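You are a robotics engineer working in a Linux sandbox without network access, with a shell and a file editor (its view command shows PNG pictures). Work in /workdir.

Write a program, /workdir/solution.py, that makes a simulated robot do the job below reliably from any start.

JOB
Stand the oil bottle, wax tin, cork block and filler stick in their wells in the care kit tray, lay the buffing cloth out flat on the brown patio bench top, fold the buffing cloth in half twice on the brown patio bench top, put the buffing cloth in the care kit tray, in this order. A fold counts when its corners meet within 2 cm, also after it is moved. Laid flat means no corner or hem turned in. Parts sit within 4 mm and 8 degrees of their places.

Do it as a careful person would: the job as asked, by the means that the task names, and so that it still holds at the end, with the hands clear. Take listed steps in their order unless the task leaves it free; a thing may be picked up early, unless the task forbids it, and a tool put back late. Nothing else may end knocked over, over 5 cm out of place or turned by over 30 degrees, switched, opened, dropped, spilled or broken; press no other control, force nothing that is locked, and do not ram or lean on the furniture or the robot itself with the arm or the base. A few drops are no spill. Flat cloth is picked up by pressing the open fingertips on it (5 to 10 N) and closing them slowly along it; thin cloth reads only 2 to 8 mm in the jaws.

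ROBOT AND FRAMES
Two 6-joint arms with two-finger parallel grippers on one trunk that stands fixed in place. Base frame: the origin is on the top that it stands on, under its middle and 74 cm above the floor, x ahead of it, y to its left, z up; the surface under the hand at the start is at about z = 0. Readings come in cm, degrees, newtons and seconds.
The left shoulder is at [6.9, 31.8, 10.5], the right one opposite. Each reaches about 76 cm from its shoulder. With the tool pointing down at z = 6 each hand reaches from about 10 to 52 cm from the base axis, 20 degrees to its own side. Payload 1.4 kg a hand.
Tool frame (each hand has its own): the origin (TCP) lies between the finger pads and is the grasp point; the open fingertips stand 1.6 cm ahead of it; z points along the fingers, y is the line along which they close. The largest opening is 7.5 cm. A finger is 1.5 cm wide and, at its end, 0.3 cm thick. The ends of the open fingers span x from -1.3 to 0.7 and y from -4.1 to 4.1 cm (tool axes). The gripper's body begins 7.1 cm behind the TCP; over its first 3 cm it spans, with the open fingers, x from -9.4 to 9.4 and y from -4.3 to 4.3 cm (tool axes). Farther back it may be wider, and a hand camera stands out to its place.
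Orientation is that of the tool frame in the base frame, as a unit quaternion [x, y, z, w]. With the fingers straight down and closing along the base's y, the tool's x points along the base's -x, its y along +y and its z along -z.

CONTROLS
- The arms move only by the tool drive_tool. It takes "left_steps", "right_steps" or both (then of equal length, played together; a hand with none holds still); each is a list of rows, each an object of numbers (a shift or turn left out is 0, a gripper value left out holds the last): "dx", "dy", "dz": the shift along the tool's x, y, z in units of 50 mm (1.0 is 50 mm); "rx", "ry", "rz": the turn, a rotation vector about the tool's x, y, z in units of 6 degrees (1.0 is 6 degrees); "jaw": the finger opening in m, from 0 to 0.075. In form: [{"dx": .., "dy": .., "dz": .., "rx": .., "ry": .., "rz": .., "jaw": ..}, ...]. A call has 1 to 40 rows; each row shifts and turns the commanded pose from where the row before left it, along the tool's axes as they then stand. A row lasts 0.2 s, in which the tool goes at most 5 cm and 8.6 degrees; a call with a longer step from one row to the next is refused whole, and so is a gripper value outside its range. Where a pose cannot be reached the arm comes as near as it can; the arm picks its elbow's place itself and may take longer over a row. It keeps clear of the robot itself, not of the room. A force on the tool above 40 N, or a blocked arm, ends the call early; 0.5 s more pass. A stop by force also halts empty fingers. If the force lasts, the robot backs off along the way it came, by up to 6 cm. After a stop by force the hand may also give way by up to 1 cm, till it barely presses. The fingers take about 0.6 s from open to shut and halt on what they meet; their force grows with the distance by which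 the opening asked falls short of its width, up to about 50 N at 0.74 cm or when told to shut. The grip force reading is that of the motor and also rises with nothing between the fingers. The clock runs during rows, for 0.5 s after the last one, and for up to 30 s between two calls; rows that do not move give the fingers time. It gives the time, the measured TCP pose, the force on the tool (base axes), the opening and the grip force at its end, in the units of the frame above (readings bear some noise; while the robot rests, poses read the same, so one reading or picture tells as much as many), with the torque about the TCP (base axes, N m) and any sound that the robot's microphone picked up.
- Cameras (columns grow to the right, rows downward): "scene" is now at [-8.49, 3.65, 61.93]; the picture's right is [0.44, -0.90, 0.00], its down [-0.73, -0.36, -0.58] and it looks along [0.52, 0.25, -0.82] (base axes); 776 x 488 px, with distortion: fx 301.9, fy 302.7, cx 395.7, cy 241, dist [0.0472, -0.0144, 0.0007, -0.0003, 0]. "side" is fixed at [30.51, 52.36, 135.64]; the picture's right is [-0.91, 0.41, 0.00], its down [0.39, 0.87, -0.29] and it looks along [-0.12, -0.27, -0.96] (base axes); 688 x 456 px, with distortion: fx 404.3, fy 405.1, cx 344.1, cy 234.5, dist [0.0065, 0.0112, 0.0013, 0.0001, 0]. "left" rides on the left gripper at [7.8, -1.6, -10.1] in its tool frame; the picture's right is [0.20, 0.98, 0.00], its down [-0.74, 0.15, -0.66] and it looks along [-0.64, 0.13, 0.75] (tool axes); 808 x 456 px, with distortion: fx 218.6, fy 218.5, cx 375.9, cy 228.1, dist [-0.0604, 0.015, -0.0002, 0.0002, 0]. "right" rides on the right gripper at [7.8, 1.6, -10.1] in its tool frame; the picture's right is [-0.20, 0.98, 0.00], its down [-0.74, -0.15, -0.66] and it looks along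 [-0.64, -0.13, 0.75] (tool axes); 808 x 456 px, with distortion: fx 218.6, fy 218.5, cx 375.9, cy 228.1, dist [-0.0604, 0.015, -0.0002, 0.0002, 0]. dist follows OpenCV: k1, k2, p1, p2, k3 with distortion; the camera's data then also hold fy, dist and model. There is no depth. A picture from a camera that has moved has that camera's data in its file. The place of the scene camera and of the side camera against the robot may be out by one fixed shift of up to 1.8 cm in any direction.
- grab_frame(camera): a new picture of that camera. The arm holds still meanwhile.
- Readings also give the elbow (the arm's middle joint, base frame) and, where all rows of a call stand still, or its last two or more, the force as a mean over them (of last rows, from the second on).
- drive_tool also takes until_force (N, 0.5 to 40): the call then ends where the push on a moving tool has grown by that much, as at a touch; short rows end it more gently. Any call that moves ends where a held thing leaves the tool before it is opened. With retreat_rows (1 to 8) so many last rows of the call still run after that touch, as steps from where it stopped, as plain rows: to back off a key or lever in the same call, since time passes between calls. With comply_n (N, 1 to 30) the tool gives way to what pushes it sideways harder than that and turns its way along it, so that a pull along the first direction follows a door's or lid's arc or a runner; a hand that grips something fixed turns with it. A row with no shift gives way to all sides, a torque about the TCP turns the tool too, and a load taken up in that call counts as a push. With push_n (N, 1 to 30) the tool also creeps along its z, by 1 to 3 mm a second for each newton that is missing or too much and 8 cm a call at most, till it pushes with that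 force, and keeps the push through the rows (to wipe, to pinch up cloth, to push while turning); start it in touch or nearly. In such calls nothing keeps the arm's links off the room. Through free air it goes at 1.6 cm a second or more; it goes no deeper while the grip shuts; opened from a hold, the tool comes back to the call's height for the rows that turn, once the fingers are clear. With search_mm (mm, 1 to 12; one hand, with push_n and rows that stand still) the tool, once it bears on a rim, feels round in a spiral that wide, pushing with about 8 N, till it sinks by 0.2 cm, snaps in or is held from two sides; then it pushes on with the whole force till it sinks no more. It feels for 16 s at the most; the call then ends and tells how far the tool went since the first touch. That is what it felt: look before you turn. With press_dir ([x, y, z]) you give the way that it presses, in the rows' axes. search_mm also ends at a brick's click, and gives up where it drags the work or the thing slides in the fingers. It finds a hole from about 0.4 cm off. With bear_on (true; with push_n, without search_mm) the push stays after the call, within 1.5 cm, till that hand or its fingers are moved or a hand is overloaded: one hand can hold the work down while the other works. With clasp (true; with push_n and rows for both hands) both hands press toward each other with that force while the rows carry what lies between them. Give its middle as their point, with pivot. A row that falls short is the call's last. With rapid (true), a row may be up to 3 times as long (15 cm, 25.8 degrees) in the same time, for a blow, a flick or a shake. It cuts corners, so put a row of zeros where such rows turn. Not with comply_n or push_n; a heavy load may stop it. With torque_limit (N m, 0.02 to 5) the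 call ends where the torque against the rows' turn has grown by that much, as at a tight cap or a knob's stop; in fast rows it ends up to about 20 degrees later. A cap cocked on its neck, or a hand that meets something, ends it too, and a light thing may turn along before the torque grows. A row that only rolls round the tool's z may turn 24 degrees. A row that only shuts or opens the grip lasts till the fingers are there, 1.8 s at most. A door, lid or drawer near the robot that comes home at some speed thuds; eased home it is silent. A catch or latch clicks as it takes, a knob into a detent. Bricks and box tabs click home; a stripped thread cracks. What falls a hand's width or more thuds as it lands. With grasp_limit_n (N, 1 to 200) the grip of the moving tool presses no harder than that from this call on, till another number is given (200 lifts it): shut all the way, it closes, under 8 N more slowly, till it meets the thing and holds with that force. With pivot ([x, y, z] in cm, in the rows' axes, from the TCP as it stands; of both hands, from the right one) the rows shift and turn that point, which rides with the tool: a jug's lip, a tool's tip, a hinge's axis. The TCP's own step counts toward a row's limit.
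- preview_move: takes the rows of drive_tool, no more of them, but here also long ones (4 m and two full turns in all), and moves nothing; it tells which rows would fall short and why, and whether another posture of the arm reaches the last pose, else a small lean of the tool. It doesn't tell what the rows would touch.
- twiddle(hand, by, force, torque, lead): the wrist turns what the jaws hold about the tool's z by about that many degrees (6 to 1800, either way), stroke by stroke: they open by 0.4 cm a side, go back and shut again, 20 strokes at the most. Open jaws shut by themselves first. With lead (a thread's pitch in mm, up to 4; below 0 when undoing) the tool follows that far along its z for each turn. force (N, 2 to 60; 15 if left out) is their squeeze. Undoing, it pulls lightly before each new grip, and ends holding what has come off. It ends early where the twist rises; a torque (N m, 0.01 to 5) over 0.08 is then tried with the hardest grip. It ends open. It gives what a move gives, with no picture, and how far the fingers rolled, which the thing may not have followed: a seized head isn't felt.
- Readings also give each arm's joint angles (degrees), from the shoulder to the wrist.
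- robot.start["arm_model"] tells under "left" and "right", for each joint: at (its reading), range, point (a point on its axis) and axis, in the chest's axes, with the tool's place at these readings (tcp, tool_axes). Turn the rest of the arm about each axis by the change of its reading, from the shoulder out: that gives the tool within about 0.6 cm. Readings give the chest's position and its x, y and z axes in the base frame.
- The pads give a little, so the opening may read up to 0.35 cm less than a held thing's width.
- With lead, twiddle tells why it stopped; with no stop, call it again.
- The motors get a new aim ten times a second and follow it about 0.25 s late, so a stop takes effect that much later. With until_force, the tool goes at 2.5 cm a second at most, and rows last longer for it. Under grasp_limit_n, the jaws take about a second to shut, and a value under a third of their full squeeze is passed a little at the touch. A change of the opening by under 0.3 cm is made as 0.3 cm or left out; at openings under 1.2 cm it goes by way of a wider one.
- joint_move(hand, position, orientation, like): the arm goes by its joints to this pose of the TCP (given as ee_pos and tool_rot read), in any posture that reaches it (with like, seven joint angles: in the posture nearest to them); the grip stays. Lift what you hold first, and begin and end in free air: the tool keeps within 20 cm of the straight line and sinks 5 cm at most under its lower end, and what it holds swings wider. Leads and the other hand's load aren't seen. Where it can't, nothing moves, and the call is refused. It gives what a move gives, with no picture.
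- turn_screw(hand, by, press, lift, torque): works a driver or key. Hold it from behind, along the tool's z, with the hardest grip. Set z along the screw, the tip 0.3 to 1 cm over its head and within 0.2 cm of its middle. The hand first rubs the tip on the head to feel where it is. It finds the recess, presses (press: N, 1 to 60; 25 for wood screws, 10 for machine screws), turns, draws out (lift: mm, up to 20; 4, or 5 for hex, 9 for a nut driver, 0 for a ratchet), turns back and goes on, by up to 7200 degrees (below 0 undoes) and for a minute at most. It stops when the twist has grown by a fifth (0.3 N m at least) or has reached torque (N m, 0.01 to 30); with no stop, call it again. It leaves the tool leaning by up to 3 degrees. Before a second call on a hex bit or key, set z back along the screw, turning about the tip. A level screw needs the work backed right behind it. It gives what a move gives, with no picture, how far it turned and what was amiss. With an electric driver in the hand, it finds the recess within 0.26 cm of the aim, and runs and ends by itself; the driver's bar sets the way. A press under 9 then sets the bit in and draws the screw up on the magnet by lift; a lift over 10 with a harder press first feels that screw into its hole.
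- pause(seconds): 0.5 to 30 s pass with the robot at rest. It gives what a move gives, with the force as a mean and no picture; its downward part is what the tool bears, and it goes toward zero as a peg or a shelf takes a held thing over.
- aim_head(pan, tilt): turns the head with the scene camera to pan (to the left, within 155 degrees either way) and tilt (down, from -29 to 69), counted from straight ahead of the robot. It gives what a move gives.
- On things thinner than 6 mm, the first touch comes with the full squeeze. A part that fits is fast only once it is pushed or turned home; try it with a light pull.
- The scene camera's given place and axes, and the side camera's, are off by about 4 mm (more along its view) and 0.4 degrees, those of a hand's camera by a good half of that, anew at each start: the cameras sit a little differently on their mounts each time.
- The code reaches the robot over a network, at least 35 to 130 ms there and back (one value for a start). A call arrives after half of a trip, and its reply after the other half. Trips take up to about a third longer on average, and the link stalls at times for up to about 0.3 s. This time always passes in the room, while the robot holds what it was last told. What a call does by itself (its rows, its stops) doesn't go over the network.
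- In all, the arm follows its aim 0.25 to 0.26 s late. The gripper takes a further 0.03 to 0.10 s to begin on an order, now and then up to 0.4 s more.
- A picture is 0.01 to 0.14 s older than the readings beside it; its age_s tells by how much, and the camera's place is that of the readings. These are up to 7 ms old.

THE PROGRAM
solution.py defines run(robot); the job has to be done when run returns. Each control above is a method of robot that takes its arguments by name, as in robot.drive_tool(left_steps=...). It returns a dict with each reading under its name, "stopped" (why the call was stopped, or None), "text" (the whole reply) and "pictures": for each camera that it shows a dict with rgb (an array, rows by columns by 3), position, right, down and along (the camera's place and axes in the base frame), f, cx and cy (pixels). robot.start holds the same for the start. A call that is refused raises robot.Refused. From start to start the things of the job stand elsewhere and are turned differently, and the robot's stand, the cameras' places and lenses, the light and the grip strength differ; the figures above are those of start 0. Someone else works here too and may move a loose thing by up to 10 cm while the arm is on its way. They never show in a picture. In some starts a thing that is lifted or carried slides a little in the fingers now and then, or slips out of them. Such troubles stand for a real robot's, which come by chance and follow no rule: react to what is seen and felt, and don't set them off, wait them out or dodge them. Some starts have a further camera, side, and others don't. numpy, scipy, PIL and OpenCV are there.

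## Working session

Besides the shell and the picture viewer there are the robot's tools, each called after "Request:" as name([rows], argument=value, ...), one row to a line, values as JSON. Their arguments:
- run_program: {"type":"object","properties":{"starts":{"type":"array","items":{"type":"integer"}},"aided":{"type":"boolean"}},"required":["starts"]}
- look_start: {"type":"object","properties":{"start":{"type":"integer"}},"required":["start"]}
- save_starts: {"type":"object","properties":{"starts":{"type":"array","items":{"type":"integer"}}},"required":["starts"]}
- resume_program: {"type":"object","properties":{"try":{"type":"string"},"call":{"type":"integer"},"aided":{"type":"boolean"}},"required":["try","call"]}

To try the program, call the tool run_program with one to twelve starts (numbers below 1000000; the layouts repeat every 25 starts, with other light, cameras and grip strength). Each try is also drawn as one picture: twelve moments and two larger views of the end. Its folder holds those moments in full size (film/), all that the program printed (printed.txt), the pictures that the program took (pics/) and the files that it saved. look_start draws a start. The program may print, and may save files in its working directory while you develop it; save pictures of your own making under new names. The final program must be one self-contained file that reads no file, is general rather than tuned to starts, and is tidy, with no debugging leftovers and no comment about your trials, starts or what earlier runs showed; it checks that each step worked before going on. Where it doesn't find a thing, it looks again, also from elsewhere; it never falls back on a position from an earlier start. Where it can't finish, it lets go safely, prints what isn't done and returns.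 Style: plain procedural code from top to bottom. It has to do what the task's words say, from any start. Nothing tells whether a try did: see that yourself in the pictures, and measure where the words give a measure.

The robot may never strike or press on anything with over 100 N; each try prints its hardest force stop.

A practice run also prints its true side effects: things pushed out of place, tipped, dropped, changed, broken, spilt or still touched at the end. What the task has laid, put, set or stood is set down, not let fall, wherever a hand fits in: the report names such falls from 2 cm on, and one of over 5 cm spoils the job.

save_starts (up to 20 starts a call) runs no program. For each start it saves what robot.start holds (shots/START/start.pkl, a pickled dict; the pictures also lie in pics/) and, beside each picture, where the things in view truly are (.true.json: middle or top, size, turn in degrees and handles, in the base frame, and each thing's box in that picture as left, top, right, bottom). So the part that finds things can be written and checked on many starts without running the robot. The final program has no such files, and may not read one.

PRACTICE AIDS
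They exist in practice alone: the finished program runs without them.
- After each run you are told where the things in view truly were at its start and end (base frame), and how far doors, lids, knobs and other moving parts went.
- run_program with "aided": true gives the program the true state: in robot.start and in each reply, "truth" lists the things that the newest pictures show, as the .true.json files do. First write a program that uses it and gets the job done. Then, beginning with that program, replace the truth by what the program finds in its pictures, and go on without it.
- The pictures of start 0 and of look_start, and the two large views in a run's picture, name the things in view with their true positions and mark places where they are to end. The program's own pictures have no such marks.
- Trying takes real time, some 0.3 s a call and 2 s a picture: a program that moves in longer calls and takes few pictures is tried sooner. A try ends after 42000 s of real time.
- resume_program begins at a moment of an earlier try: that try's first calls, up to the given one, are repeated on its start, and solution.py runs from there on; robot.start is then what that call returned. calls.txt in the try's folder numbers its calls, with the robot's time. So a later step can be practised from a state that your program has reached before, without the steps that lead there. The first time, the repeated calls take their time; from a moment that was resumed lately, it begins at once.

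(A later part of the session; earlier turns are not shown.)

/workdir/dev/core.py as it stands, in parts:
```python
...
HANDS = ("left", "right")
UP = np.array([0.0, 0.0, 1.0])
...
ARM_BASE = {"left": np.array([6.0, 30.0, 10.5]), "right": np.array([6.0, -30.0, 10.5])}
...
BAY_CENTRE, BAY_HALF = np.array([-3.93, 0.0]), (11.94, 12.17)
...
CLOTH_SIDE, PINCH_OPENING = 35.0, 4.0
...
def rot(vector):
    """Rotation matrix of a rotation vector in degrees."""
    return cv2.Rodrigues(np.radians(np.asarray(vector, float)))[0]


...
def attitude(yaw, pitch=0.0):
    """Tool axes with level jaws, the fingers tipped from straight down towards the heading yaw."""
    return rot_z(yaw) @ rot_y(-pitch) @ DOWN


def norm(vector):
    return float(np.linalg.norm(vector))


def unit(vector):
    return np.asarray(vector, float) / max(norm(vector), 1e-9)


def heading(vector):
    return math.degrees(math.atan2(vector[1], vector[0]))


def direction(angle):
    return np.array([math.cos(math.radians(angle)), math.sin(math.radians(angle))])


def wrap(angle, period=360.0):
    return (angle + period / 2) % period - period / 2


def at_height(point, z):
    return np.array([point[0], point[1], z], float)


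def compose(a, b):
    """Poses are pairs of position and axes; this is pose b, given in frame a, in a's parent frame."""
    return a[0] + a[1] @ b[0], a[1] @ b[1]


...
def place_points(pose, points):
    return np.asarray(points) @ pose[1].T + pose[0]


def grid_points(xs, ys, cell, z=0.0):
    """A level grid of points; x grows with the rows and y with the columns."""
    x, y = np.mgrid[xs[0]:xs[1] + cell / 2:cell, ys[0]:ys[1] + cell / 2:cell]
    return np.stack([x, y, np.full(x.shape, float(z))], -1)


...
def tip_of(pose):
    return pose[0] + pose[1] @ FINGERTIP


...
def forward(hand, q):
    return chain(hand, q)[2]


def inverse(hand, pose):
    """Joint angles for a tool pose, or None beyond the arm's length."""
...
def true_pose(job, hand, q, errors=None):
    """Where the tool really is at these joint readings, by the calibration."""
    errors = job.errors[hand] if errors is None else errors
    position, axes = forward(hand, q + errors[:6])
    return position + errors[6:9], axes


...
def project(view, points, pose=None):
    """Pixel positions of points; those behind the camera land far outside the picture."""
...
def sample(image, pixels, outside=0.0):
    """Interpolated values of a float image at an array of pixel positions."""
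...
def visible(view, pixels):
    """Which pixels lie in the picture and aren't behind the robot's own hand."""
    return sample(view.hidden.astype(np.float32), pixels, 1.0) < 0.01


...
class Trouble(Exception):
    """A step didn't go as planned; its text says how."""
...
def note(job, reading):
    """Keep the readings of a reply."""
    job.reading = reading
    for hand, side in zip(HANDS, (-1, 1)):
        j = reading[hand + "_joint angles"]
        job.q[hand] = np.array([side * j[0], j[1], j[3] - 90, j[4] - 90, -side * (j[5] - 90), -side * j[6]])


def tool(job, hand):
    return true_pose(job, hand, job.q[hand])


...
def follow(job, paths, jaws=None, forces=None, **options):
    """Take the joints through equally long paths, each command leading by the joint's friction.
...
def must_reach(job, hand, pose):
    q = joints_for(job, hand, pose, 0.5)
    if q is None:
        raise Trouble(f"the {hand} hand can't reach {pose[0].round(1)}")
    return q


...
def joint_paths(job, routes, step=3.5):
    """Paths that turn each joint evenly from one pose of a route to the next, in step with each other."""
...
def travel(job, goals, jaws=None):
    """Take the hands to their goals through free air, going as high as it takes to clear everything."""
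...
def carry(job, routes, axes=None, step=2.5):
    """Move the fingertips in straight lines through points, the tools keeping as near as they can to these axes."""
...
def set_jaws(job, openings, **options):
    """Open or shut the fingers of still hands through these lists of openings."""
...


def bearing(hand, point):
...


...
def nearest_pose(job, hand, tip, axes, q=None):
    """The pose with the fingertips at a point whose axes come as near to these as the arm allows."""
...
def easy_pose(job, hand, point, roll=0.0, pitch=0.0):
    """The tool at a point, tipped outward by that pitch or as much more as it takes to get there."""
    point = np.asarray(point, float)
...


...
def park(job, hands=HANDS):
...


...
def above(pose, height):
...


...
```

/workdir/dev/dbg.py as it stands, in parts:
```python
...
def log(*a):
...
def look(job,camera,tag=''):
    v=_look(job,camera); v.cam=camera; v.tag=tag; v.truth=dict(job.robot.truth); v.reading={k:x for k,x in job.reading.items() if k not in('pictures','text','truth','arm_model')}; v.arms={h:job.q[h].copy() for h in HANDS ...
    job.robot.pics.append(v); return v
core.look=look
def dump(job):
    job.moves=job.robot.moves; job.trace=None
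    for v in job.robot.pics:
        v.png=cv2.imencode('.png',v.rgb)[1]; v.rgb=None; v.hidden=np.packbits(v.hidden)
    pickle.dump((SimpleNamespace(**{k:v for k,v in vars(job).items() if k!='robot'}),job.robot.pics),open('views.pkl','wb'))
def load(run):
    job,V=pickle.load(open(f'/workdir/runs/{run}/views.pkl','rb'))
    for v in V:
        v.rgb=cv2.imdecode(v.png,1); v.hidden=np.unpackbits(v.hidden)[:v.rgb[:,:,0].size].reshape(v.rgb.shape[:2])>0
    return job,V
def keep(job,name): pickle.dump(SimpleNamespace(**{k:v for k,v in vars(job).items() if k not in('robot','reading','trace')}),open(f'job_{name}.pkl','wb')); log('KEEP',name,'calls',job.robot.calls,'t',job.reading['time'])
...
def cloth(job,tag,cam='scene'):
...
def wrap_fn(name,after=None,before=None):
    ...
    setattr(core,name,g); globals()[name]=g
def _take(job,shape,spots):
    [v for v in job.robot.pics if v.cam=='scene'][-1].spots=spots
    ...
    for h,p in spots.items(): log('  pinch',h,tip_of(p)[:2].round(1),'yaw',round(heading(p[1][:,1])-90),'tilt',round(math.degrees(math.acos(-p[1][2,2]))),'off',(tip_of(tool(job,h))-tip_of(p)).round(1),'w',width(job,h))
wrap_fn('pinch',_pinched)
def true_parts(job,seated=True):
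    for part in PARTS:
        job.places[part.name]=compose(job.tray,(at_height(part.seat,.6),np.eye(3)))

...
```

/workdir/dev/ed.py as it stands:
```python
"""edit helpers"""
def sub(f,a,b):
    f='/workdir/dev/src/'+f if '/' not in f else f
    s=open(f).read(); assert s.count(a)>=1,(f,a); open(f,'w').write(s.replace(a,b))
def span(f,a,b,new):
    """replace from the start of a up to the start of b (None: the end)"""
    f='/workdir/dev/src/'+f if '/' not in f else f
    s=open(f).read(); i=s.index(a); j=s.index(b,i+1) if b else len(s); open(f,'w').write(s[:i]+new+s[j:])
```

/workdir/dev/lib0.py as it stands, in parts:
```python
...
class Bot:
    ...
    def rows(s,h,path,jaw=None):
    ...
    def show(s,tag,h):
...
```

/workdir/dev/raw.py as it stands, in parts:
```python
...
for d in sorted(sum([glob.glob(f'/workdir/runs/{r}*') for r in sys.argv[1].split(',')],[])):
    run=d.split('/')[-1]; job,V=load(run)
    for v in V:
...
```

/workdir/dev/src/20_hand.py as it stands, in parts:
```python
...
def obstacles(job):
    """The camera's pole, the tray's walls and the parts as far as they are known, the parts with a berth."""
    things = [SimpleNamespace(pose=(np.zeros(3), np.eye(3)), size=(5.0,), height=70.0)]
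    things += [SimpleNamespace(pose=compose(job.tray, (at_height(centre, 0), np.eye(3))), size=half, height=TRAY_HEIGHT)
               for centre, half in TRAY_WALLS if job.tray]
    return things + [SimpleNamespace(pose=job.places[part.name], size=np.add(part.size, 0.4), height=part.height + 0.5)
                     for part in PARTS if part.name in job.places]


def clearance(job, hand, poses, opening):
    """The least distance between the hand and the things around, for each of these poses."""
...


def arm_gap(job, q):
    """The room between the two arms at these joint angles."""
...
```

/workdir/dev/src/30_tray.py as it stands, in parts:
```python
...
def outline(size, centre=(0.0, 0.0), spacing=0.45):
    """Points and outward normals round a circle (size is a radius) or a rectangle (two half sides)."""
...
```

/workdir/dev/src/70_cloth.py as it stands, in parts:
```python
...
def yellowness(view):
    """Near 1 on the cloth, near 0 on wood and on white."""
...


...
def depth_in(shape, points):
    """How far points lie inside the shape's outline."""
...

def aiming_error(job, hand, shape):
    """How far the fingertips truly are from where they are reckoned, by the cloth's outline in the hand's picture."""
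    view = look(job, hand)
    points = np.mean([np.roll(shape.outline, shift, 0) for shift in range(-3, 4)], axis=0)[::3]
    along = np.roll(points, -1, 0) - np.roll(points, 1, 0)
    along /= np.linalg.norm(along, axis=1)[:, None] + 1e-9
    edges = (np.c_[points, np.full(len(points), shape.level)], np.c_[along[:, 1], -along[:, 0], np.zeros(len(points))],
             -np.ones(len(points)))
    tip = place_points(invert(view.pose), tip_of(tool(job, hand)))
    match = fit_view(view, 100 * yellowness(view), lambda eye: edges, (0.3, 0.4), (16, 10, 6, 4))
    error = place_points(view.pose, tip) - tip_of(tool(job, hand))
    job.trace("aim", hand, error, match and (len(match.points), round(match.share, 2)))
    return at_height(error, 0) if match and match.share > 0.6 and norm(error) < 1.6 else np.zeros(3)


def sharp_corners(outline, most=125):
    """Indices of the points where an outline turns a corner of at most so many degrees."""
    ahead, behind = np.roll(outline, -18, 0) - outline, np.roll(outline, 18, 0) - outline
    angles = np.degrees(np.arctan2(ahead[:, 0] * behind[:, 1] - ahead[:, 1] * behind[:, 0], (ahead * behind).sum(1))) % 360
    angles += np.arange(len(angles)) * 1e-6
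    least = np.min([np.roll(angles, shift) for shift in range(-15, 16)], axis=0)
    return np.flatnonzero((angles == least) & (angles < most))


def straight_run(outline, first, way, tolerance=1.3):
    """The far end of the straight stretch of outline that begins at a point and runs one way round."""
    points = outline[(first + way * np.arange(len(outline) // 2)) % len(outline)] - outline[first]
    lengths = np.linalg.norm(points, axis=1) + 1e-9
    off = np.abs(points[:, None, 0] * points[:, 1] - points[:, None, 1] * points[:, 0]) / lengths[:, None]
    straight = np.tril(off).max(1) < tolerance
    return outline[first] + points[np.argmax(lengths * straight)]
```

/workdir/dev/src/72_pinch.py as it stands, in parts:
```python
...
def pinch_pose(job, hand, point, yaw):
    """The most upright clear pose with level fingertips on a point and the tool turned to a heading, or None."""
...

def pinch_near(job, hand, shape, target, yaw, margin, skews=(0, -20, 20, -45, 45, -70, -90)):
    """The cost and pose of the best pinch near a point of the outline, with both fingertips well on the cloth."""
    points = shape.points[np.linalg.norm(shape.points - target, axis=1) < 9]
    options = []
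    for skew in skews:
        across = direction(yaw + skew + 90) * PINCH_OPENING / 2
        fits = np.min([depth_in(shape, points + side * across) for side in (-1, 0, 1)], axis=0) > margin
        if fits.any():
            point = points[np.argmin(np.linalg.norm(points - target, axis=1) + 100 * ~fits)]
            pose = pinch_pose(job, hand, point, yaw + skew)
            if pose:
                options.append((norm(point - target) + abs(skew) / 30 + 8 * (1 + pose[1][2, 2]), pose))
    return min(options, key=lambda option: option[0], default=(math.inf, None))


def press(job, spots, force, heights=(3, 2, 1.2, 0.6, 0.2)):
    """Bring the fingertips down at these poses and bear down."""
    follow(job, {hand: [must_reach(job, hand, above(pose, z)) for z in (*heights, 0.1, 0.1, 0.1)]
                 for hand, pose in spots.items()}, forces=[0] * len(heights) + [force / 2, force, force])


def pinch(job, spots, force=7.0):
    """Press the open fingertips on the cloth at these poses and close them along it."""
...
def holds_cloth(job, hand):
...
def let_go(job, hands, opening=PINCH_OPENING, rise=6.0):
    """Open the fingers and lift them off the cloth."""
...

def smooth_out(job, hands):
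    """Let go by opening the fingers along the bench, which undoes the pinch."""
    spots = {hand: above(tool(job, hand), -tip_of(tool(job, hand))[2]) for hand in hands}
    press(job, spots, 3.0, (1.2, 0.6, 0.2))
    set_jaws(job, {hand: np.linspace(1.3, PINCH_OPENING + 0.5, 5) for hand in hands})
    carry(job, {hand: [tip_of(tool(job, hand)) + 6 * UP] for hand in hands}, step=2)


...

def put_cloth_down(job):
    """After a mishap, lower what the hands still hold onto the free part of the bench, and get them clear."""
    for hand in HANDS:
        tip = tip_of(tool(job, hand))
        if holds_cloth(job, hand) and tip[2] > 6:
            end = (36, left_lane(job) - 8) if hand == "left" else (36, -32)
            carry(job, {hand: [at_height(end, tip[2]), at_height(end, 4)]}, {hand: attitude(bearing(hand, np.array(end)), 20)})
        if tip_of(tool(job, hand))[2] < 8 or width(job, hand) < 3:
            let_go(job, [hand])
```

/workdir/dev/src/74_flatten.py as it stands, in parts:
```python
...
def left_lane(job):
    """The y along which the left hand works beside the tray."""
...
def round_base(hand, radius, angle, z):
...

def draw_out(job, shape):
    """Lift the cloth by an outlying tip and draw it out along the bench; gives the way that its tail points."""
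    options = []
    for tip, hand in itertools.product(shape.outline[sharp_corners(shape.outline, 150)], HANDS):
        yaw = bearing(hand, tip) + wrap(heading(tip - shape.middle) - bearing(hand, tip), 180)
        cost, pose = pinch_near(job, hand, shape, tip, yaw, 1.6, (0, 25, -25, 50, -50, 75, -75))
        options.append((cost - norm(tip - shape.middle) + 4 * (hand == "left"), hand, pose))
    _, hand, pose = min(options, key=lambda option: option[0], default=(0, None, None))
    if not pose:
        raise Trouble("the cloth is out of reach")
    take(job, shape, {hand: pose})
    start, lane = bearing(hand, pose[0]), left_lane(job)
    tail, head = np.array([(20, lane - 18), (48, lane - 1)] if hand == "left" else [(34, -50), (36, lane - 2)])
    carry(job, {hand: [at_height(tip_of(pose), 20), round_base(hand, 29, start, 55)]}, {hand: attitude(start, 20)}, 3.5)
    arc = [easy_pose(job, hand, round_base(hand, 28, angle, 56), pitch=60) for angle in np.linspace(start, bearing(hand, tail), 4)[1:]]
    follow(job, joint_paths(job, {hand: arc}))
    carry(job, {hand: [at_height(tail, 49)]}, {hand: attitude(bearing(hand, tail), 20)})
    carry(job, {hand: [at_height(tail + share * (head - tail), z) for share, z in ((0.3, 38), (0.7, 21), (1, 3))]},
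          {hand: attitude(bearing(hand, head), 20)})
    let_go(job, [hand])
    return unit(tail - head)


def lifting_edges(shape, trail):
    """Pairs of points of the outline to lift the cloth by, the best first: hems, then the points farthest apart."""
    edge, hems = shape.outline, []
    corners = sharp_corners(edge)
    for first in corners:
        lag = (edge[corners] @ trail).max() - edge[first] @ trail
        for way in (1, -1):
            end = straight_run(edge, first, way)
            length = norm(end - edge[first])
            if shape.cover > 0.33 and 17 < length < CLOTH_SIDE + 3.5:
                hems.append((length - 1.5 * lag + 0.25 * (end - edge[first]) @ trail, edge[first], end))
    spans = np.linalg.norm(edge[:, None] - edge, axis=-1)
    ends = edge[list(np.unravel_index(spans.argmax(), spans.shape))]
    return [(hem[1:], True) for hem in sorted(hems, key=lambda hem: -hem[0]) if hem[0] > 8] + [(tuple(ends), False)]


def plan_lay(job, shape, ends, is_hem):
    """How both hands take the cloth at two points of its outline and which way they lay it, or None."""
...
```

```bash
cd /workdir/dev && python3 - <<'E'
from ed import *
# debug layer: pictures go to disk at once
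sub('/workdir/dev/dbg.py',"    job.robot.pics.append(v); return v",
"""    w=SimpleNamespace(**vars(v)); os.makedirs('v',exist_ok=True); w.file=f'v/{len(job.robot.pics):03d}.png'; cv2.imwrite(w.file,v.rgb,[cv2.IMWRITE_PNG_COMPRESSION,1]); w.rgb=None; w.hidden=np.packbits(v.hidden); w.call=job.robot.calls
    job.robot.pics.append(w); return v""")
sub('/workdir/dev/dbg.py',"""    for v in job.robot.pics:
        v.png=cv2.imencode('.png',v.rgb)[1]; v.rgb=None; v.hidden=np.packbits(v.hidden)
""","")
sub('/workdir/dev/dbg.py',"""def load(run):
    job,V=pickle.load(open(f'/workdir/runs/{run}/views.pkl','rb'))
    for v in V:
        v.rgb=cv2.imdecode(v.png,1); v.hidden""","""def load(run,keep=None):
    job,V=pickle.load(open(f'/workdir/runs/{run}/views.pkl','rb')); V=[v for v in V if not keep or keep(v)]; job.trace=print
    for v in V:
        v.rgb=cv2.imread(f'/workdir/runs/{run}/{v.file}') if hasattr(v,'file') else cv2.imdecode(v.png,1); v.hidden""")
sub('/workdir/dev/dbg.py',"job.moves=job.robot.moves; job.trace=None","job.trace=None")
sub('/workdir/dev/show.py',"job,V=load(run)","job,V=load(run,lambda v:v.tag)")
sub('/workdir/dev/raw.py',"job,V=load(run)","job,V=load(run,lambda v:v.tag)")

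sub('20_hand.py','''    """The camera's pole, the tray's walls and the parts as far as they are known, the parts with a berth."""
    things = [SimpleNamespace(pose=(np.zeros(3), np.eye(3)), size=(5.0,), height=70.0)]
''','''    """The camera's pole, the arms' feet, the tray's walls and the parts as far as they are known, these with a berth."""
    things = [SimpleNamespace(pose=(np.zeros(3), np.eye(3)), size=(5.0,), height=70.0)]
    things += [SimpleNamespace(pose=(at_height(base, 0), np.eye(3)), size=(5.0,), height=17.0) for base in ARM_BASE.values()]
''')

span('70_cloth.py','def aiming_error','def sharp_corners','''def aiming_error(job, hand, shape):
    """How far the fingertips truly are from where they are reckoned, by the cloth's outline in the hand's picture."""
    view, tip = look(job, hand), tip_of(tool(job, hand))
    ground = grid_points((-7, 7), (-7, 7), 0.25, shape.level).reshape(-1, 3) + at_height(tip, 0)
    ground = ground[visible(view, project(view, ground))]
    yellow = sample(yellowness(view), project(view, ground)) > 0.5
    shifts = grid_points((-1.6, 1.6), (-1.6, 1.6), 0.1).reshape(-1, 3)
    wrong = ((depth_in(shape, ground[:, :2] + shifts[:, None, :2]) > shape.cell / 2) != yellow).sum(1) * 0.25 ** 2
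    best = np.argmin(wrong + (shifts ** 2).sum(1))
    job.trace("aim", hand, shifts[best, :2], round(wrong[best], 1), round(wrong[len(shifts) // 2], 1))
    return shifts[best] if wrong[best] < 8 else np.zeros(3)


''')
span('70_cloth.py','def straight_run',None,'''def stretches(outline, corners, first, way):
    """Stretches of an outline from one of its corners, one way round: where each ends, how far it bows, and if at a corner."""
    order = (first + way * np.arange(len(outline) // 2)) % len(outline)
    points = outline[order] - outline[first]
    lengths = np.linalg.norm(points, axis=1) + 1e-9
    bows = np.tril(np.abs(points[:, None, 0] * points[:, 1] - points[:, None, 1] * points[:, 0]) / lengths[:, None]).max(1)
    ends = {*np.flatnonzero(np.isin(order, corners)), *(np.argmax(lengths > length) for length in (21, 24.5, 28, 31.5))}
    return [(outline[order[end]], bows[end], order[end] in corners) for end in ends if 19 < lengths[end] < CLOTH_SIDE + 3]


def four_sides(shape):
    """The quadrilateral that fits a shape: its corners, anticlockwise from the far left, the sides that follow them,
    and how much cloth is missing at each corner."""
    centre, size, angle = cv2.minAreaRect(shape.outline.astype(np.float32))
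    corners = cv2.boxPoints((centre, size, angle)).astype(float)
    turn = wrap(angle, 90)
    corners = corners[np.argsort([(heading(corner - centre) - turn) % 360 for corner in corners])]
    for band in (4.0, 2.0, 1.2):
        lines = []
        for a, b in zip(corners, np.roll(corners, -1, 0)):
            along, out = (shape.outline - a) @ unit(b - a) / norm(b - a), (shape.outline - a) @ direction(heading(b - a) - 90)
            points = shape.outline[(np.abs(along - 0.5) < 0.42) & (np.abs(out) < band)]
            dx, dy, x, y = cv2.fitLine(np.r_[points, [a, b]].astype(np.float32), cv2.DIST_L1, 0, 0.01, 0.01).ravel()
            lines.append((-dy, dx, dy * x - dx * y))
        crossings = np.cross(np.roll(lines, 1, 0), lines)
        corners = crossings[:, :2] / crossings[:, 2:]
    gaps = np.linalg.norm(shape.points - corners[:, None], axis=-1).min(1)
    return SimpleNamespace(corners=corners, sides=np.linalg.norm(np.roll(corners, -1, 0) - corners, axis=1), gaps=gaps)
''')

span('72_pinch.py','def pinch_near','def press','''def pinch_near(job, hand, shape, target, yaw, margin, skews):
    """The cost and pose of the best pinch near a point of the outline, with both fingertips well on the cloth.

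    skews gives the cost of each turn of the tool away from the heading yaw.
    """
    points = shape.points[np.linalg.norm(shape.points - target, axis=1) < 8]
    options = []
    for skew, cost in skews.items():
        across = direction(yaw + skew + 90) * PINCH_OPENING / 2
        fits = np.min([depth_in(shape, points + side * across) for side in (-1, 0, 1)], axis=0) > margin
        if fits.any():
            point = points[np.argmin(np.linalg.norm(points - target, axis=1) + 100 * ~fits)]
            pose = pinch_pose(job, hand, point, yaw + skew)
            if pose:
                options.append((cost + norm(point - target) + 5 * (1 + pose[1][2, 2]), pose))
    return min(options, key=lambda option: option[0], default=(math.inf, None))


def yaw_of(pose):
    return wrap(heading(pose[1][:, 1]) - 90)


''')
span('72_pinch.py','def smooth_out','def put_cloth_down','''def stroke(job, spots, shifts, jaws=None):
    """Press the fingertips lightly on the cloth at these poses and slide them along the bench."""
    follow(job, {hand: [must_reach(job, hand, nearest_pose(job, hand, tip_of(pose) + at_height(share * shifts[hand], 0.1), pose[1],
                                                           job.q[hand])) for share in np.linspace(0.2, 1, 5)]
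                 for hand, pose in spots.items()}, jaws, [3.0] * 5)
    carry(job, {hand: [tip_of(tool(job, hand)) + 6 * UP] for hand in spots}, step=2)


def take(job, shape, spots, aim=True):
    """Pinch the cloth at these poses; a hand that comes up empty tries again a little further in."""
    travel(job, {hand: above(pose, 4) for hand, pose in spots.items()}, dict.fromkeys(spots, PINCH_OPENING))
    if aim:
        note(job, job.robot.pause(seconds=0.5))
        spots = {hand: (pose[0] - aiming_error(job, hand, shape), pose[1]) for hand, pose in spots.items()}
    for attempt in range(1, 4):
        pinch(job, spots)
        spots = {hand: (pose[0] + at_height(0.6 * unit(shape.middle - tip_of(pose)[:2]), 0), pose[1])
                 for hand, pose in spots.items() if not holds_cloth(job, hand)}
        if not spots:
            return
        carry(job, {hand: [tip_of(pose) + 4 * UP] for hand, pose in spots.items()})
        set_jaws(job, {hand: [PINCH_OPENING + 0.5 * attempt] for hand in spots})
    raise Trouble("the fingers don't get hold of the cloth")


def landing_pose(job, hand, point, yaw):
    """A clear pose with level fingertips on a point, turned from this heading by as little as the arm needs."""
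    for share in np.linspace(0, 1, 7):
        pose = pinch_pose(job, hand, point, yaw + share * wrap(bearing(hand, point) - yaw))
        if pose:
            return pose
    raise Trouble(f"the {hand} hand can't get down at {np.round(point, 1)}")


def swing_start(landing, way, height):
    """Where the fingertips wait before they lay the cloth along a way, which ends at the landing pose."""
    return tip_of(landing) + at_height(11 * unit(way) - way, height)


def swing_down(job, landings, way, height):
    """Swing the hanging cloth back, so that its lower edge lands trailing, and draw it down along the bench."""
    shares, levels = np.array([(0, 0.11, 0.4, 0.69, 0.89, 0.99, 1), (0.92, 0.83, 0.68, 0.5, 0.28, 0.09, 0)])
    curve = np.c_[np.outer(shares - 1, way), np.maximum(levels * height, 1.5)]
    lengths = np.r_[0, np.cumsum(np.linalg.norm(np.diff(curve, axis=0), axis=1))]
    marks = np.r_[np.arange(0, lengths[-1] - 4, 3.9), lengths[-1] - np.array([3.5, 1.6, 0.5, 0])]
    offsets = [at_height(ahead * unit(way) - way, height) for ahead in (6.8, 2.6)]
    offsets += list(np.array([np.interp(marks, lengths, values) for values in curve.T]).T)
    paths = {hand: [job.q[hand]] for hand in landings}
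    for offset, (hand, landing) in itertools.product(offsets, landings.items()):
        paths[hand].append(must_reach(job, hand, nearest_pose(job, hand, tip_of(landing) + offset, landing[1], paths[hand][-1])))
    follow(job, {hand: path[1:] for hand, path in paths.items()})


''')

span('74_flatten.py','def draw_out',None,'''def draw_out(job, shape):
    """Lift the cloth by an outlying tip and draw it out along the bench; gives the way that its tail points."""
    options = []
    for tip, hand in itertools.product(shape.outline[sharp_corners(shape.outline, 150)], HANDS):
        yaw = bearing(hand, tip) + wrap(heading(tip - shape.middle) - bearing(hand, tip), 180)
        cost, pose = pinch_near(job, hand, shape, tip, yaw, 1.6, {skew: abs(skew) / 30 for skew in range(-75, 76, 25)})
        options.append((cost - norm(tip - shape.middle) + 4 * (hand == "left"), hand, pose))
    _, hand, pose = min(options, key=lambda option: option[0], default=(0, None, None))
    if not pose:
        raise Trouble("the cloth is out of reach")
    take(job, shape, {hand: pose}, aim=False)
    head = np.array((18, -22) if hand == "left" else (25, -40))
    way, landing = head - (49, left_lane(job) - 1), landing_pose(job, hand, head, bearing(hand, head))
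    start, finish = bearing(hand, pose[0]), swing_start(landing, way, 49)
    carry(job, {hand: [at_height(tip_of(pose), 20), round_base(hand, 29, start, 55)]}, {hand: attitude(start, 20)}, 3.5)
    arc = [easy_pose(job, hand, round_base(hand, 28, angle, 56), pitch=60) for angle in np.linspace(start, bearing(hand, finish), 4)[1:]]
    follow(job, joint_paths(job, {hand: arc}))
    carry(job, {hand: [finish]}, {hand: landing[1]})
    note(job, job.robot.pause(seconds=2))
    swing_down(job, {hand: landing}, way, 49)
    let_go(job, [hand])
    return -unit(way)


def plan_lay(job, shape, left, right):
    """How both hands take the cloth at two points of its outline and which way they lay it, or None."""
    yaw = wrap(heading(left - right) - 90)
    if abs(yaw) > 120:
        return None
    skews = {0: 0, -20: 0.6, 20: 0.6, -45: 1.6, -70: 1.4, -90: 0.8}
    left_cost, left_spot = pinch_near(job, "left", shape, left, yaw, 1.2, skews)
    right_cost, right_spot = pinch_near(job, "right", shape, right, yaw, 1.2, {**skews, 45: 1.6, 70: 1.4, 90: 0.8})
    spots = {"left": left_spot, "right": right_spot}
    if not all(spots.values()) or arm_gap(job, {hand: must_reach(job, hand, spots[hand]) for hand in HANDS}) < 2.5:
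        return None
    outward = (shape.middle - right) @ direction(yaw) < 0
    return SimpleNamespace(cost=left_cost + right_cost + 4 * (not outward), spots=spots, yaw=yaw, outward=outward, ends=(left, right))


def choose_hold(job, shape, trail):
    """The plan to lift the cloth by a corner that has trailed, and as much of a hem beside it as lies open; or None."""
    edge, holds, best = shape.outline, [], (-math.inf, None)
    corners = sharp_corners(edge, 135)
    for first, way in itertools.product(corners, (1, -1)):
        lag = (edge[corners] @ trail).max() - edge[first] @ trail
        for end, bow, at_corner in stretches(edge, corners, first, way):
            length = norm(end - edge[first])
            merit = min(length, CLOTH_SIDE) - 1.2 * max(0, lag - 2) - 2.5 * max(0, bow - 0.9 - 0.04 * length) + 5 * (at_corner and length > 31)
            holds += [(merit + 3, edge[first], end), (merit, end, edge[first])]
    for merit, left, right in sorted(holds, key=lambda hold: -hold[0]):
        plan = plan_lay(job, shape, left, right) if merit - 6 > max(best[0], -5) else None
        if plan and merit - plan.cost > best[0]:
            best = merit - plan.cost, plan
    job.trace("hold", round(best[0], 1))
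    return best[1]


def hands_apart(job):
    return norm(tip_of(tool(job, "left")) - tip_of(tool(job, "right")))


def stretch(job):
    """Draw the right hand away till the taut cloth holds it back; gives the distance between the hands."""
    tip, apart = tip_of(tool(job, "right")), hands_apart(job)
    for extra in np.arange(1.5, 1.25 * CLOTH_SIDE - apart, 1.5):
        carry(job, {"right": [tip - (0, extra, 0)]})
        if apart + extra - hands_apart(job) > 1.3:
            break
    return hands_apart(job)


def lay_out(job, shape, plan):
    """Lift the cloth with both hands, stretch it and draw it down on the bench; gives the way that its tail points."""
    def landings(apart):
        return {hand: landing_pose(job, hand, np.array([37.5 + way[0] / 2, left_lane(job) - aside]), yaw_of(plan.spots[hand]) - plan.yaw)
                for hand, aside in zip(HANDS, (0, apart))}

    take(job, shape, plan.spots)
    way, height = np.array([28.0 if plan.outward else -28.0, 0]), CLOTH_SIDE + 1
    spots, routes = landings(max(hands_apart(job) - 1, 17)), {}
    for hand in HANDS:
        first, last = tip_of(tool(job, hand)), swing_start(spots[hand], way, height)
        routes[hand] = [at_height(first, 8), at_height((first + last) / 2, 24), last]
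    carry(job, routes, {hand: spots[hand][1] for hand in HANDS})
    spots = landings(stretch(job) - 0.3)
    job.trace("apart", round(hands_apart(job), 1))
    swing_down(job, spots, way, height)
    press(job, spots, 3.0, (0.8, 0.3))
    # The inner fingers stay put while the outer ones spread the corners.
    spread = {hand: spots[hand][1][:2, 1] * 2 * np.clip(spots[hand][1][:2, 1] @ (np.sign(way[0]), side), -1, 1) for hand, side in zip(HANDS, (1, -1))}
    stroke(job, spots, spread, dict.fromkeys(HANDS, np.linspace(1.3, PINCH_OPENING + 0.5, 5)))
    return -unit(way)


def flatten_step(job, shape, trail):
    plan = choose_hold(job, shape, trail) if shape.middle[1] < 25 else None
    if not plan:
        return draw_out(job, shape)
    job.trace("lay", np.array(plan.ends).round().tolist(), round(plan.yaw), plan.outward)
    return lay_out(job, shape, plan)
''')
E
cat > src/76_fold.py <<'E'
# --------------------------------------------------------------------------- folding and stowing the cloth


def reach_spot(job, hand, point, yaw):
    pose = pinch_pose(job, hand, point, yaw)
    if not pose:
        raise Trouble("the cloth is out of reach")
    return pose


def drape(job, landings, way, hang):
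    """Lift what the hands hold till it hangs free, lay it along a way that ends at these poses, and let go."""
    routes = {}
    for hand, landing in landings.items():
        first, last = tip_of(tool(job, hand)), swing_start(landing, way, hang + 2)
        routes[hand] = [at_height(first, 6), at_height(first, hang + 2), last]
    carry(job, routes, {hand: landing[1] for hand, landing in landings.items()}, 2)
    note(job, job.robot.pause(seconds=1))
    job.hook("hang")
    swing_down(job, landings, way, hang + 2)
    job.hook("laid")
    let_go(job, list(landings), 2.5)


def fold_once(job, shape):
    """Lift the flat cloth by the middles of its side hems, so that its halves hang together, and lay it down."""
    far_left, near_left, near_right, far_right = four_sides(shape).corners
    ends = (far_left + near_left) / 2, (far_right + near_right) / 2
    across = unit(ends[0] - ends[1])
    spots = {hand: reach_spot(job, hand, end - side * 1.6 * across, heading(across) - 90 - side * 90)
             for hand, end, side in zip(HANDS, ends, (1, -1))}
    take(job, shape, spots)
    landings = {hand: landing_pose(job, hand, np.array([25, left_lane(job) - aside]), yaw)
                for hand, aside, yaw in zip(HANDS, (0, hands_apart(job)), (-90, 90))}
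    drape(job, landings, np.array([-20.0, 0]), 15.5)


def fold_again(job, shape):
    """Raise a ridge through both layers of the halved cloth, lift the cloth by it and lay it down sideways."""
    far_left, near_left, near_right, far_right = four_sides(shape).corners
    fold, edge = (near_left + near_right) / 2, (far_left + far_right) / 2
    yaw = heading(near_left + far_left - near_right - far_right) - 90
    for point in (fold + 1.7 * direction(yaw), fold + 0.45 * (edge - fold)):
        spot = reach_spot(job, "right", point, yaw)
        travel(job, {"right": above(spot, 4)}, {"right": 6})
        pinch(job, {"right": spot})
        if norm(point - fold) < 3:
            carry(job, {"right": [at_height(point, 4), at_height(point, 1)]}, step=1.5)
            let_go(job, ["right"], 6, 5)
    drape(job, {"right": landing_pose(job, "right", np.array([33, -34]), 0)}, np.array([0, -20.0]), 15.5)


def stow(job, shape):
    """Lift the folded cloth by the middle of its last fold and lay it in the tray's bay."""
    far_left, near_left, near_right, far_right = four_sides(shape).corners
    yaw = heading(far_right - near_right)
    spot = reach_spot(job, "right", (near_right + far_right) / 2 + 1.7 * direction(yaw + 90), yaw + 90)
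    travel(job, {"right": above(spot, 4)}, {"right": 5})
    pinch(job, {"right": spot})
    end = place_points(job.tray, at_height(BAY_CENTRE + (0, -7), 0))[:2]
    drape(job, {"right": landing_pose(job, "right", end, 90)}, np.array([0, -16.0]), 17.5)
E
python3 build.py
cat > fake.py <<'E'
"""kinematic stand-in for the robot"""
from dbg import *
class Fake:
    def __init__(s,job):
        s.cmd={h:forward(h,job.q[h]) for h in HANDS}; s.w={h:4. for h in HANDS}; s.t=0; s.calls=0; s.rows=[]; s.pics=[SimpleNamespace(cam='scene')]; s.job=job; s.worst={}
        job.command=dict(s.cmd); job.robot=s; note(job,s.read())
    def read(s):
        r={'time':s.t,'stopped':None,'head pan, tilt':np.zeros(2)}
        for h,side in zip(HANDS,(-1,1)):
            q=inverse(h,s.cmd[h]); r[h+'_joint angles']=[side*q[0],q[1],0,q[2]+90,q[3]+90,90-side*q[4],-side*q[5]]; r[h+'_width']=s.w[h]
            r[h+'_ee_pos']=s.cmd[h][0]; r[h+'_tool_rot']=Rotation.from_matrix(s.cmd[h][1]).as_quat()
        return r
    def pause(s,seconds): s.t+=seconds; return s.read()
    def drive_tool(s,left_steps=None,right_steps=None,**k):
        n=len(left_steps or right_steps); s.calls+=1; s.t+=.5+.2*n; rows=[]
        for i in range(n):
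            for h,st in zip(HANDS,(left_steps,right_steps)):
                if st:
                    w=st[i]; s.cmd[h]=compose(s.cmd[h],(5*np.array([w.get(k,0) for k in('dx','dy','dz')]),rot(6*np.array([w.get(k,0) for k in('rx','ry','rz')]))))
                    if 'jaw' in w: s.w[h]=max(.24,100*w['jaw'])
            q={h:inverse(h,s.cmd[h]) for h in HANDS}; P={h:true_pose(s.job,h,q[h]) for h in HANDS}
            rows.append(np.r_[tip_of(P['left']),tip_of(P['right']),arm_gap(s.job,q),[clearance(s.job,h,[P[h]],s.w[h])[0] for h in HANDS],[math.degrees(math.acos(min(1,-P[h][1][2,2]))) for h in HANDS]])
        s.rows.append(np.array(rows)); return s.read()
def shape_of(poly,cell=.2):
    ground=grid_points((-25,75),(-75,100),cell,.2); mask=np.zeros(ground.shape[:2],np.uint8)
    cv2.fillPoly(mask,[np.round((np.array(poly)-ground[0,0,:2])/cell).astype(np.int32)[:,::-1]],1)
    contour=cv2.findContours(mask,cv2.RETR_EXTERNAL,cv2.CHAIN_APPROX_NONE)[0][0]; points=ground[mask>0][:,:2]
    return SimpleNamespace(outline=ground[contour[:,0,1],contour[:,0,0],:2],points=points,middle=points.mean(0),cover=len(points)*(cell/35)**2,cell=cell,origin=ground[0,0,:2],level=.2,depth=cv2.distanceTransform(mask,cv2.DIST_L2,5)*cell)
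def fake_job(run='033_start3'):
    job=pickle.load(open(f'/workdir/runs/{run}/job_parts.pkl','rb')); job.trace=print; job.hook=lambda *a:None; Fake(job); return job
core.aiming_error=lambda *a:np.zeros(3)
import dbg; dbg.log=print
E
cat > t36.py <<'E'
from fake import *
import sys
for run in ('033_start3','033_start1','033_start13'):
  job=fake_job(run); L=left_lane(job); print(run,job.tray[0],L)
  def test(name,f,show=False):
    park(job); job.robot.rows=[]; t=job.robot.t; t0=time.time()
    try: f()
    except Trouble as e: print('TROUBLE',e)
    R=np.concatenate(job.robot.rows) if job.robot.rows else np.zeros((1,11)); print(name,'time',round(job.robot.t-t),'cpu',round(time.time()-t0,1),'gap/clear',R[:,6:9].min(0))
    if show:
        for r in job.robot.rows:
            if len(r)>10 and r[0,2]>30 and r[-1,2]<4: print(r.round(1))
  sq=shape_of([(52.5,L+3),(17.5,L+3),(17.5,L-32),(52.5,L-32)])
  test('fetch',lambda:draw_out(job,shape_of([(19,64),(5,70),(-6,63),(2,49)])),run[-2:]=='t3')
  test('left hem',lambda:flatten_step(job,sq,np.array([-1.,0])),run[-2:]=='t3')
  test('far hem',lambda:flatten_step(job,sq,np.array([1.,0])))
  test('tri',lambda:flatten_step(job,shape_of([(52,L+3),(26,L-21),(52,L-42)]),np.array([-1.,0])))
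  test('redraw',lambda:draw_out(job,sq))
  test('fold1',lambda:fold_once(job,sq))
  test('fold2',lambda:fold_again(job,shape_of([(41,L+2),(24,L+2),(24,L-33),(41,L-33)])))
  test('stow',lambda:stow(job,shape_of([(42,-18),(25,-18),(25,-35),(42,-35)])))
E
python3 t36.py 2>&1 | grep -v "^  pinch"
```

```text
033_start3 [32.57 22.01  0.  ] -3.0
Traceback (most recent call last):
  File "/workdir/dev/t36.py", line 14, in <module>
    test('fetch',lambda:draw_out(job,shape_of([(19,64),(5,70),(-6,63),(2,49)])),run[-2:]=='t3')
    ~~~~^^^^^^^^^^^^^^^^^^^^^^^^^^^^^^^^^^^^^^^^^^^^^^^^^^^^^^^^^^^^^^^^^^^^^^^^^^^^^^^^^^^^^^^
  File "/workdir/dev/t36.py", line 7, in test
    try: f()
         ~^^
  File "/workdir/dev/t36.py", line 14, in <lambda>
    test('fetch',lambda:draw_out(job,shape_of([(19,64),(5,70),(-6,63),(2,49)])),run[-2:]=='t3')
                        ~~~~~~~~^^^^^^^^^^^^^^^^^^^^^^^^^^^^^^^^^^^^^^^^^^^^^^^
  File "/workdir/dev/core.py", line 1638, in draw_out
    take(job, shape, {hand: pose}, aim=False)
    ~~~~^^^^^^^^^^^^^^^^^^^^^^^^^^^^^^^^^^^^^
  File "/workdir/dev/dbg.py", line 61, in g
    if before: before(*a,**k)
               ~~~~~~^^^^^^^^
TypeError: _take() got an unexpected keyword argument 'aim'
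```

```bash
cd /workdir/dev && python3 - <<'E'
from ed import *
sub('/workdir/dev/dbg.py',"def _take(job,shape,spots):","def _take(job,shape,spots,**k):")
sub('/workdir/dev/dbg.py',"wrap_fn('pinch',_pinched)","""wrap_fn('pinch',_pinched)
def _pressed(r,job,spots,force,*a,**k):
    log('  press',force,*[(tip_of(tool(job,h))-tip_of(p)).round(1) for h,p in spots.items()])
wrap_fn('press',_pressed)""")
E
python3 t36.py 2>&1 | grep -v "^  pinch\|^  press"
```

```text
033_start3 [32.57 22.01  0.  ] -3.0
fetch time 28 cpu 0.4 gap/clear [ 6.84  3.05 15.28]
[[ 43.5  -7.5  49.   16.2 -58.4  22.3  34.7  23.6  15.3  88.9  29.4]
 [ 45.9  -6.9  48.   16.2 -58.4  22.3  36.1  25.6  15.3  88.6  29.4]
 [ 48.3  -6.2  47.   16.2 -58.4  22.3  37.5  26.8  15.3  88.3  29.4]
 [ 49.3  -5.4  44.7  16.2 -58.4  22.3  38.1  25.2  15.3  84.3  29.4]
 [ 50.3  -4.6  42.4  16.2 -58.4  22.3  38.7  23.6  15.3  80.4  29.4]
 [ 47.8  -6.1  39.5  16.2 -58.4  22.3  35.7  22.6  15.3  73.6  29.4]
 [ 45.   -7.5  36.9  16.2 -58.4  22.3  32.9  22.1  15.3  67.7  29.4]
 [ 42.2  -9.   34.7  16.2 -58.4  22.3  29.9  22.   15.3  62.7  29.4]
 [ 39.4 -10.5  32.5  16.2 -58.4  22.3  26.9  22.3  15.3  58.   29.4]
 [ 36.6 -12.   30.2  16.2 -58.4  22.3  23.8  21.3  15.3  53.4  29.4]
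 [ 33.9 -13.4  27.7  16.2 -58.4  22.3  20.8  19.6  15.3  48.7  29.4]
 [ 31.3 -14.7  25.2  16.2 -58.4  22.3  17.9  18.1  15.3  44.4  29.4]
 [ 28.7 -16.1  22.7  16.2 -58.4  22.3  15.   16.1  15.3  40.4  29.4]
 [ 26.6 -17.2  19.7  16.2 -58.4  22.3  12.8  14.4  15.3  35.9  29.4]
 [ 24.7 -18.1  16.5  16.2 -58.4  22.3  11.1  13.1  15.3  31.6  29.4]
 [ 22.8 -19.   13.3  16.2 -58.4  22.3   9.4  11.9  15.3  27.7  29.4]
 [ 21.3 -20.4  10.1  16.2 -58.4  22.3   8.1   8.6  15.3  25.7  29.4]
 [ 20.1 -21.    6.4  16.2 -58.4  22.3   8.2   6.   15.3  22.2  29.4]
 [ 18.9 -21.7   4.7  16.2 -58.4  22.3   8.    4.6  15.3  23.9  29.4]
 [ 18.5 -21.9   2.9  16.2 -58.4  22.3   8.5   4.2  15.3  23.9  29.4]
 [ 18.4 -21.9   1.8  16.2 -58.4  22.3   9.    4.1  15.3  23.9  29.4]
 [ 18.4 -22.    1.3  16.2 -58.4  22.3   9.2   4.1  15.3  23.9  29.4]]
hold 34.9
lay [[17.0, 0.0], [53.0, 0.0]] 90 True
apart 44.0
left hem time 35 cpu 0.6 gap/clear [2.6  0.23 0.63]
[[ 32.7  -2.2  38.   31.5 -46.5  37.9  29.   16.8  21.9  55.7  56.4]
 [ 31.2  -2.1  37.5  30.5 -46.8  37.2  27.9  15.5  21.8  53.7  51.4]
 [ 29.7  -2.1  37.   29.5 -47.   36.5  26.9  14.3  21.7  51.7  47.3]
 [ 27.6  -2.   37.   26.9 -46.8  36.5  25.9  12.5  20.7  50.9  48.1]
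 [ 25.5  -2.   36.9  24.2 -46.6  36.5  24.7  10.7  19.9  50.1  48.9]
 [ 23.   -2.   34.   21.7 -46.5  33.6  22.3   8.7  17.7  44.2  44.8]
 [ 24.6  -2.3  31.9  23.6 -46.4  31.7  22.7  10.4  17.2  40.7  40.6]
 [ 26.2  -2.7  29.9  25.5 -46.3  29.9  23.   11.8  16.8  37.2  36.5]
 [ 29.5  -2.8  28.5  28.8 -46.5  28.6  24.6  14.5  17.6  35.8  33.1]
 [ 32.8  -2.8  26.4  32.1 -46.5  26.4  26.   17.6  18.5  33.5  28.8]
 [ 36.   -2.8  24.1  35.1 -46.9  24.2  27.1  19.7  19.7  31.7  24.7]
 [ 39.   -2.8  21.7  38.1 -46.9  21.8  28.1  17.1  21.2  30.2  21.4]
 [ 42.5  -3.2  19.5  41.2 -46.9  19.3  29.   14.8  23.1  31.4  19. ]
 [ 45.1  -3.2  16.5  43.7 -46.9  16.4  29.6  11.3  20.5  30.5  16.3]
 [ 47.3  -3.2  13.3  46.  -46.9  13.2  30.2   7.9  17.4  29.6  13.8]
 [ 49.1  -3.    9.2  48.1 -46.9   9.9  30.8   4.5  14.2  28.   11.9]
 [ 50.6  -2.9   5.6  49.6 -46.9   5.6  31.4   2.9   9.9  28.   11.5]
 [ 50.9  -2.9   4.7  50.  -46.9   4.7  31.6   2.4   9.   28.   11.5]
 [ 51.6  -2.9   2.9  50.6 -46.9   2.9  31.8   2.    7.2  28.   11.5]
 [ 51.7  -2.9   1.8  50.8 -46.9   1.8  32.    2.    6.2  28.   11.5]
 [ 51.8  -2.9   1.3  50.9 -46.9   1.3  32.1   2.    5.7  28.   11.5]]
Traceback (most recent call last):
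  File "/workdir/dev/t36.py", line 16, in <module>
    test('far hem',lambda:flatten_step(job,sq,np.array([1.,0])))
    ~~~~^^^^^^^^^^^^^^^^^^^^^^^^^^^^^^^^^^^^^^^^^^^^^^^^^^^^^^^^
  File "/workdir/dev/t36.py", line 6, in test
    park(job); job.robot.rows=[]; t=job.robot.t; t0=time.time()
    ~~~~^^^^^
  File "/workdir/dev/core.py", line 785, in park
    travel(job, away)
    ~~~~~~^^^^^^^^^^^
  File "/workdir/dev/core.py", line 704, in travel
    paths = joint_paths(job, {hand: [raised(job, hand, pose, height * share) for pose, share in (
  File "/workdir/dev/core.py", line 673, in joint_paths
    stops = {hand: np.array([job.q[hand], *(must_reach(job, hand, pose) for pose in route)]) for hand, route in routes.items()}
                            ^^^^^^^^^^^^^^^^^^^^^^^^^^^^^^^^^^^^^^^^^^^^^^^^^^^^^^^^^^^^^^^
  File "/workdir/dev/core.py", line 673, in <genexpr>
    stops = {hand: np.array([job.q[hand], *(must_reach(job, hand, pose) for pose in route)]) for hand, route in routes.items()}
                                            ~~~~~~~~~~^^^^^^^^^^^^^^^^^
  File "/workdir/dev/core.py", line 657, in must_reach
    raise Trouble(f"the {hand} hand can't reach {pose[0].round(1)}")
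core.Trouble: the left hand can't reach [52.2 -0.6  9. ]
```

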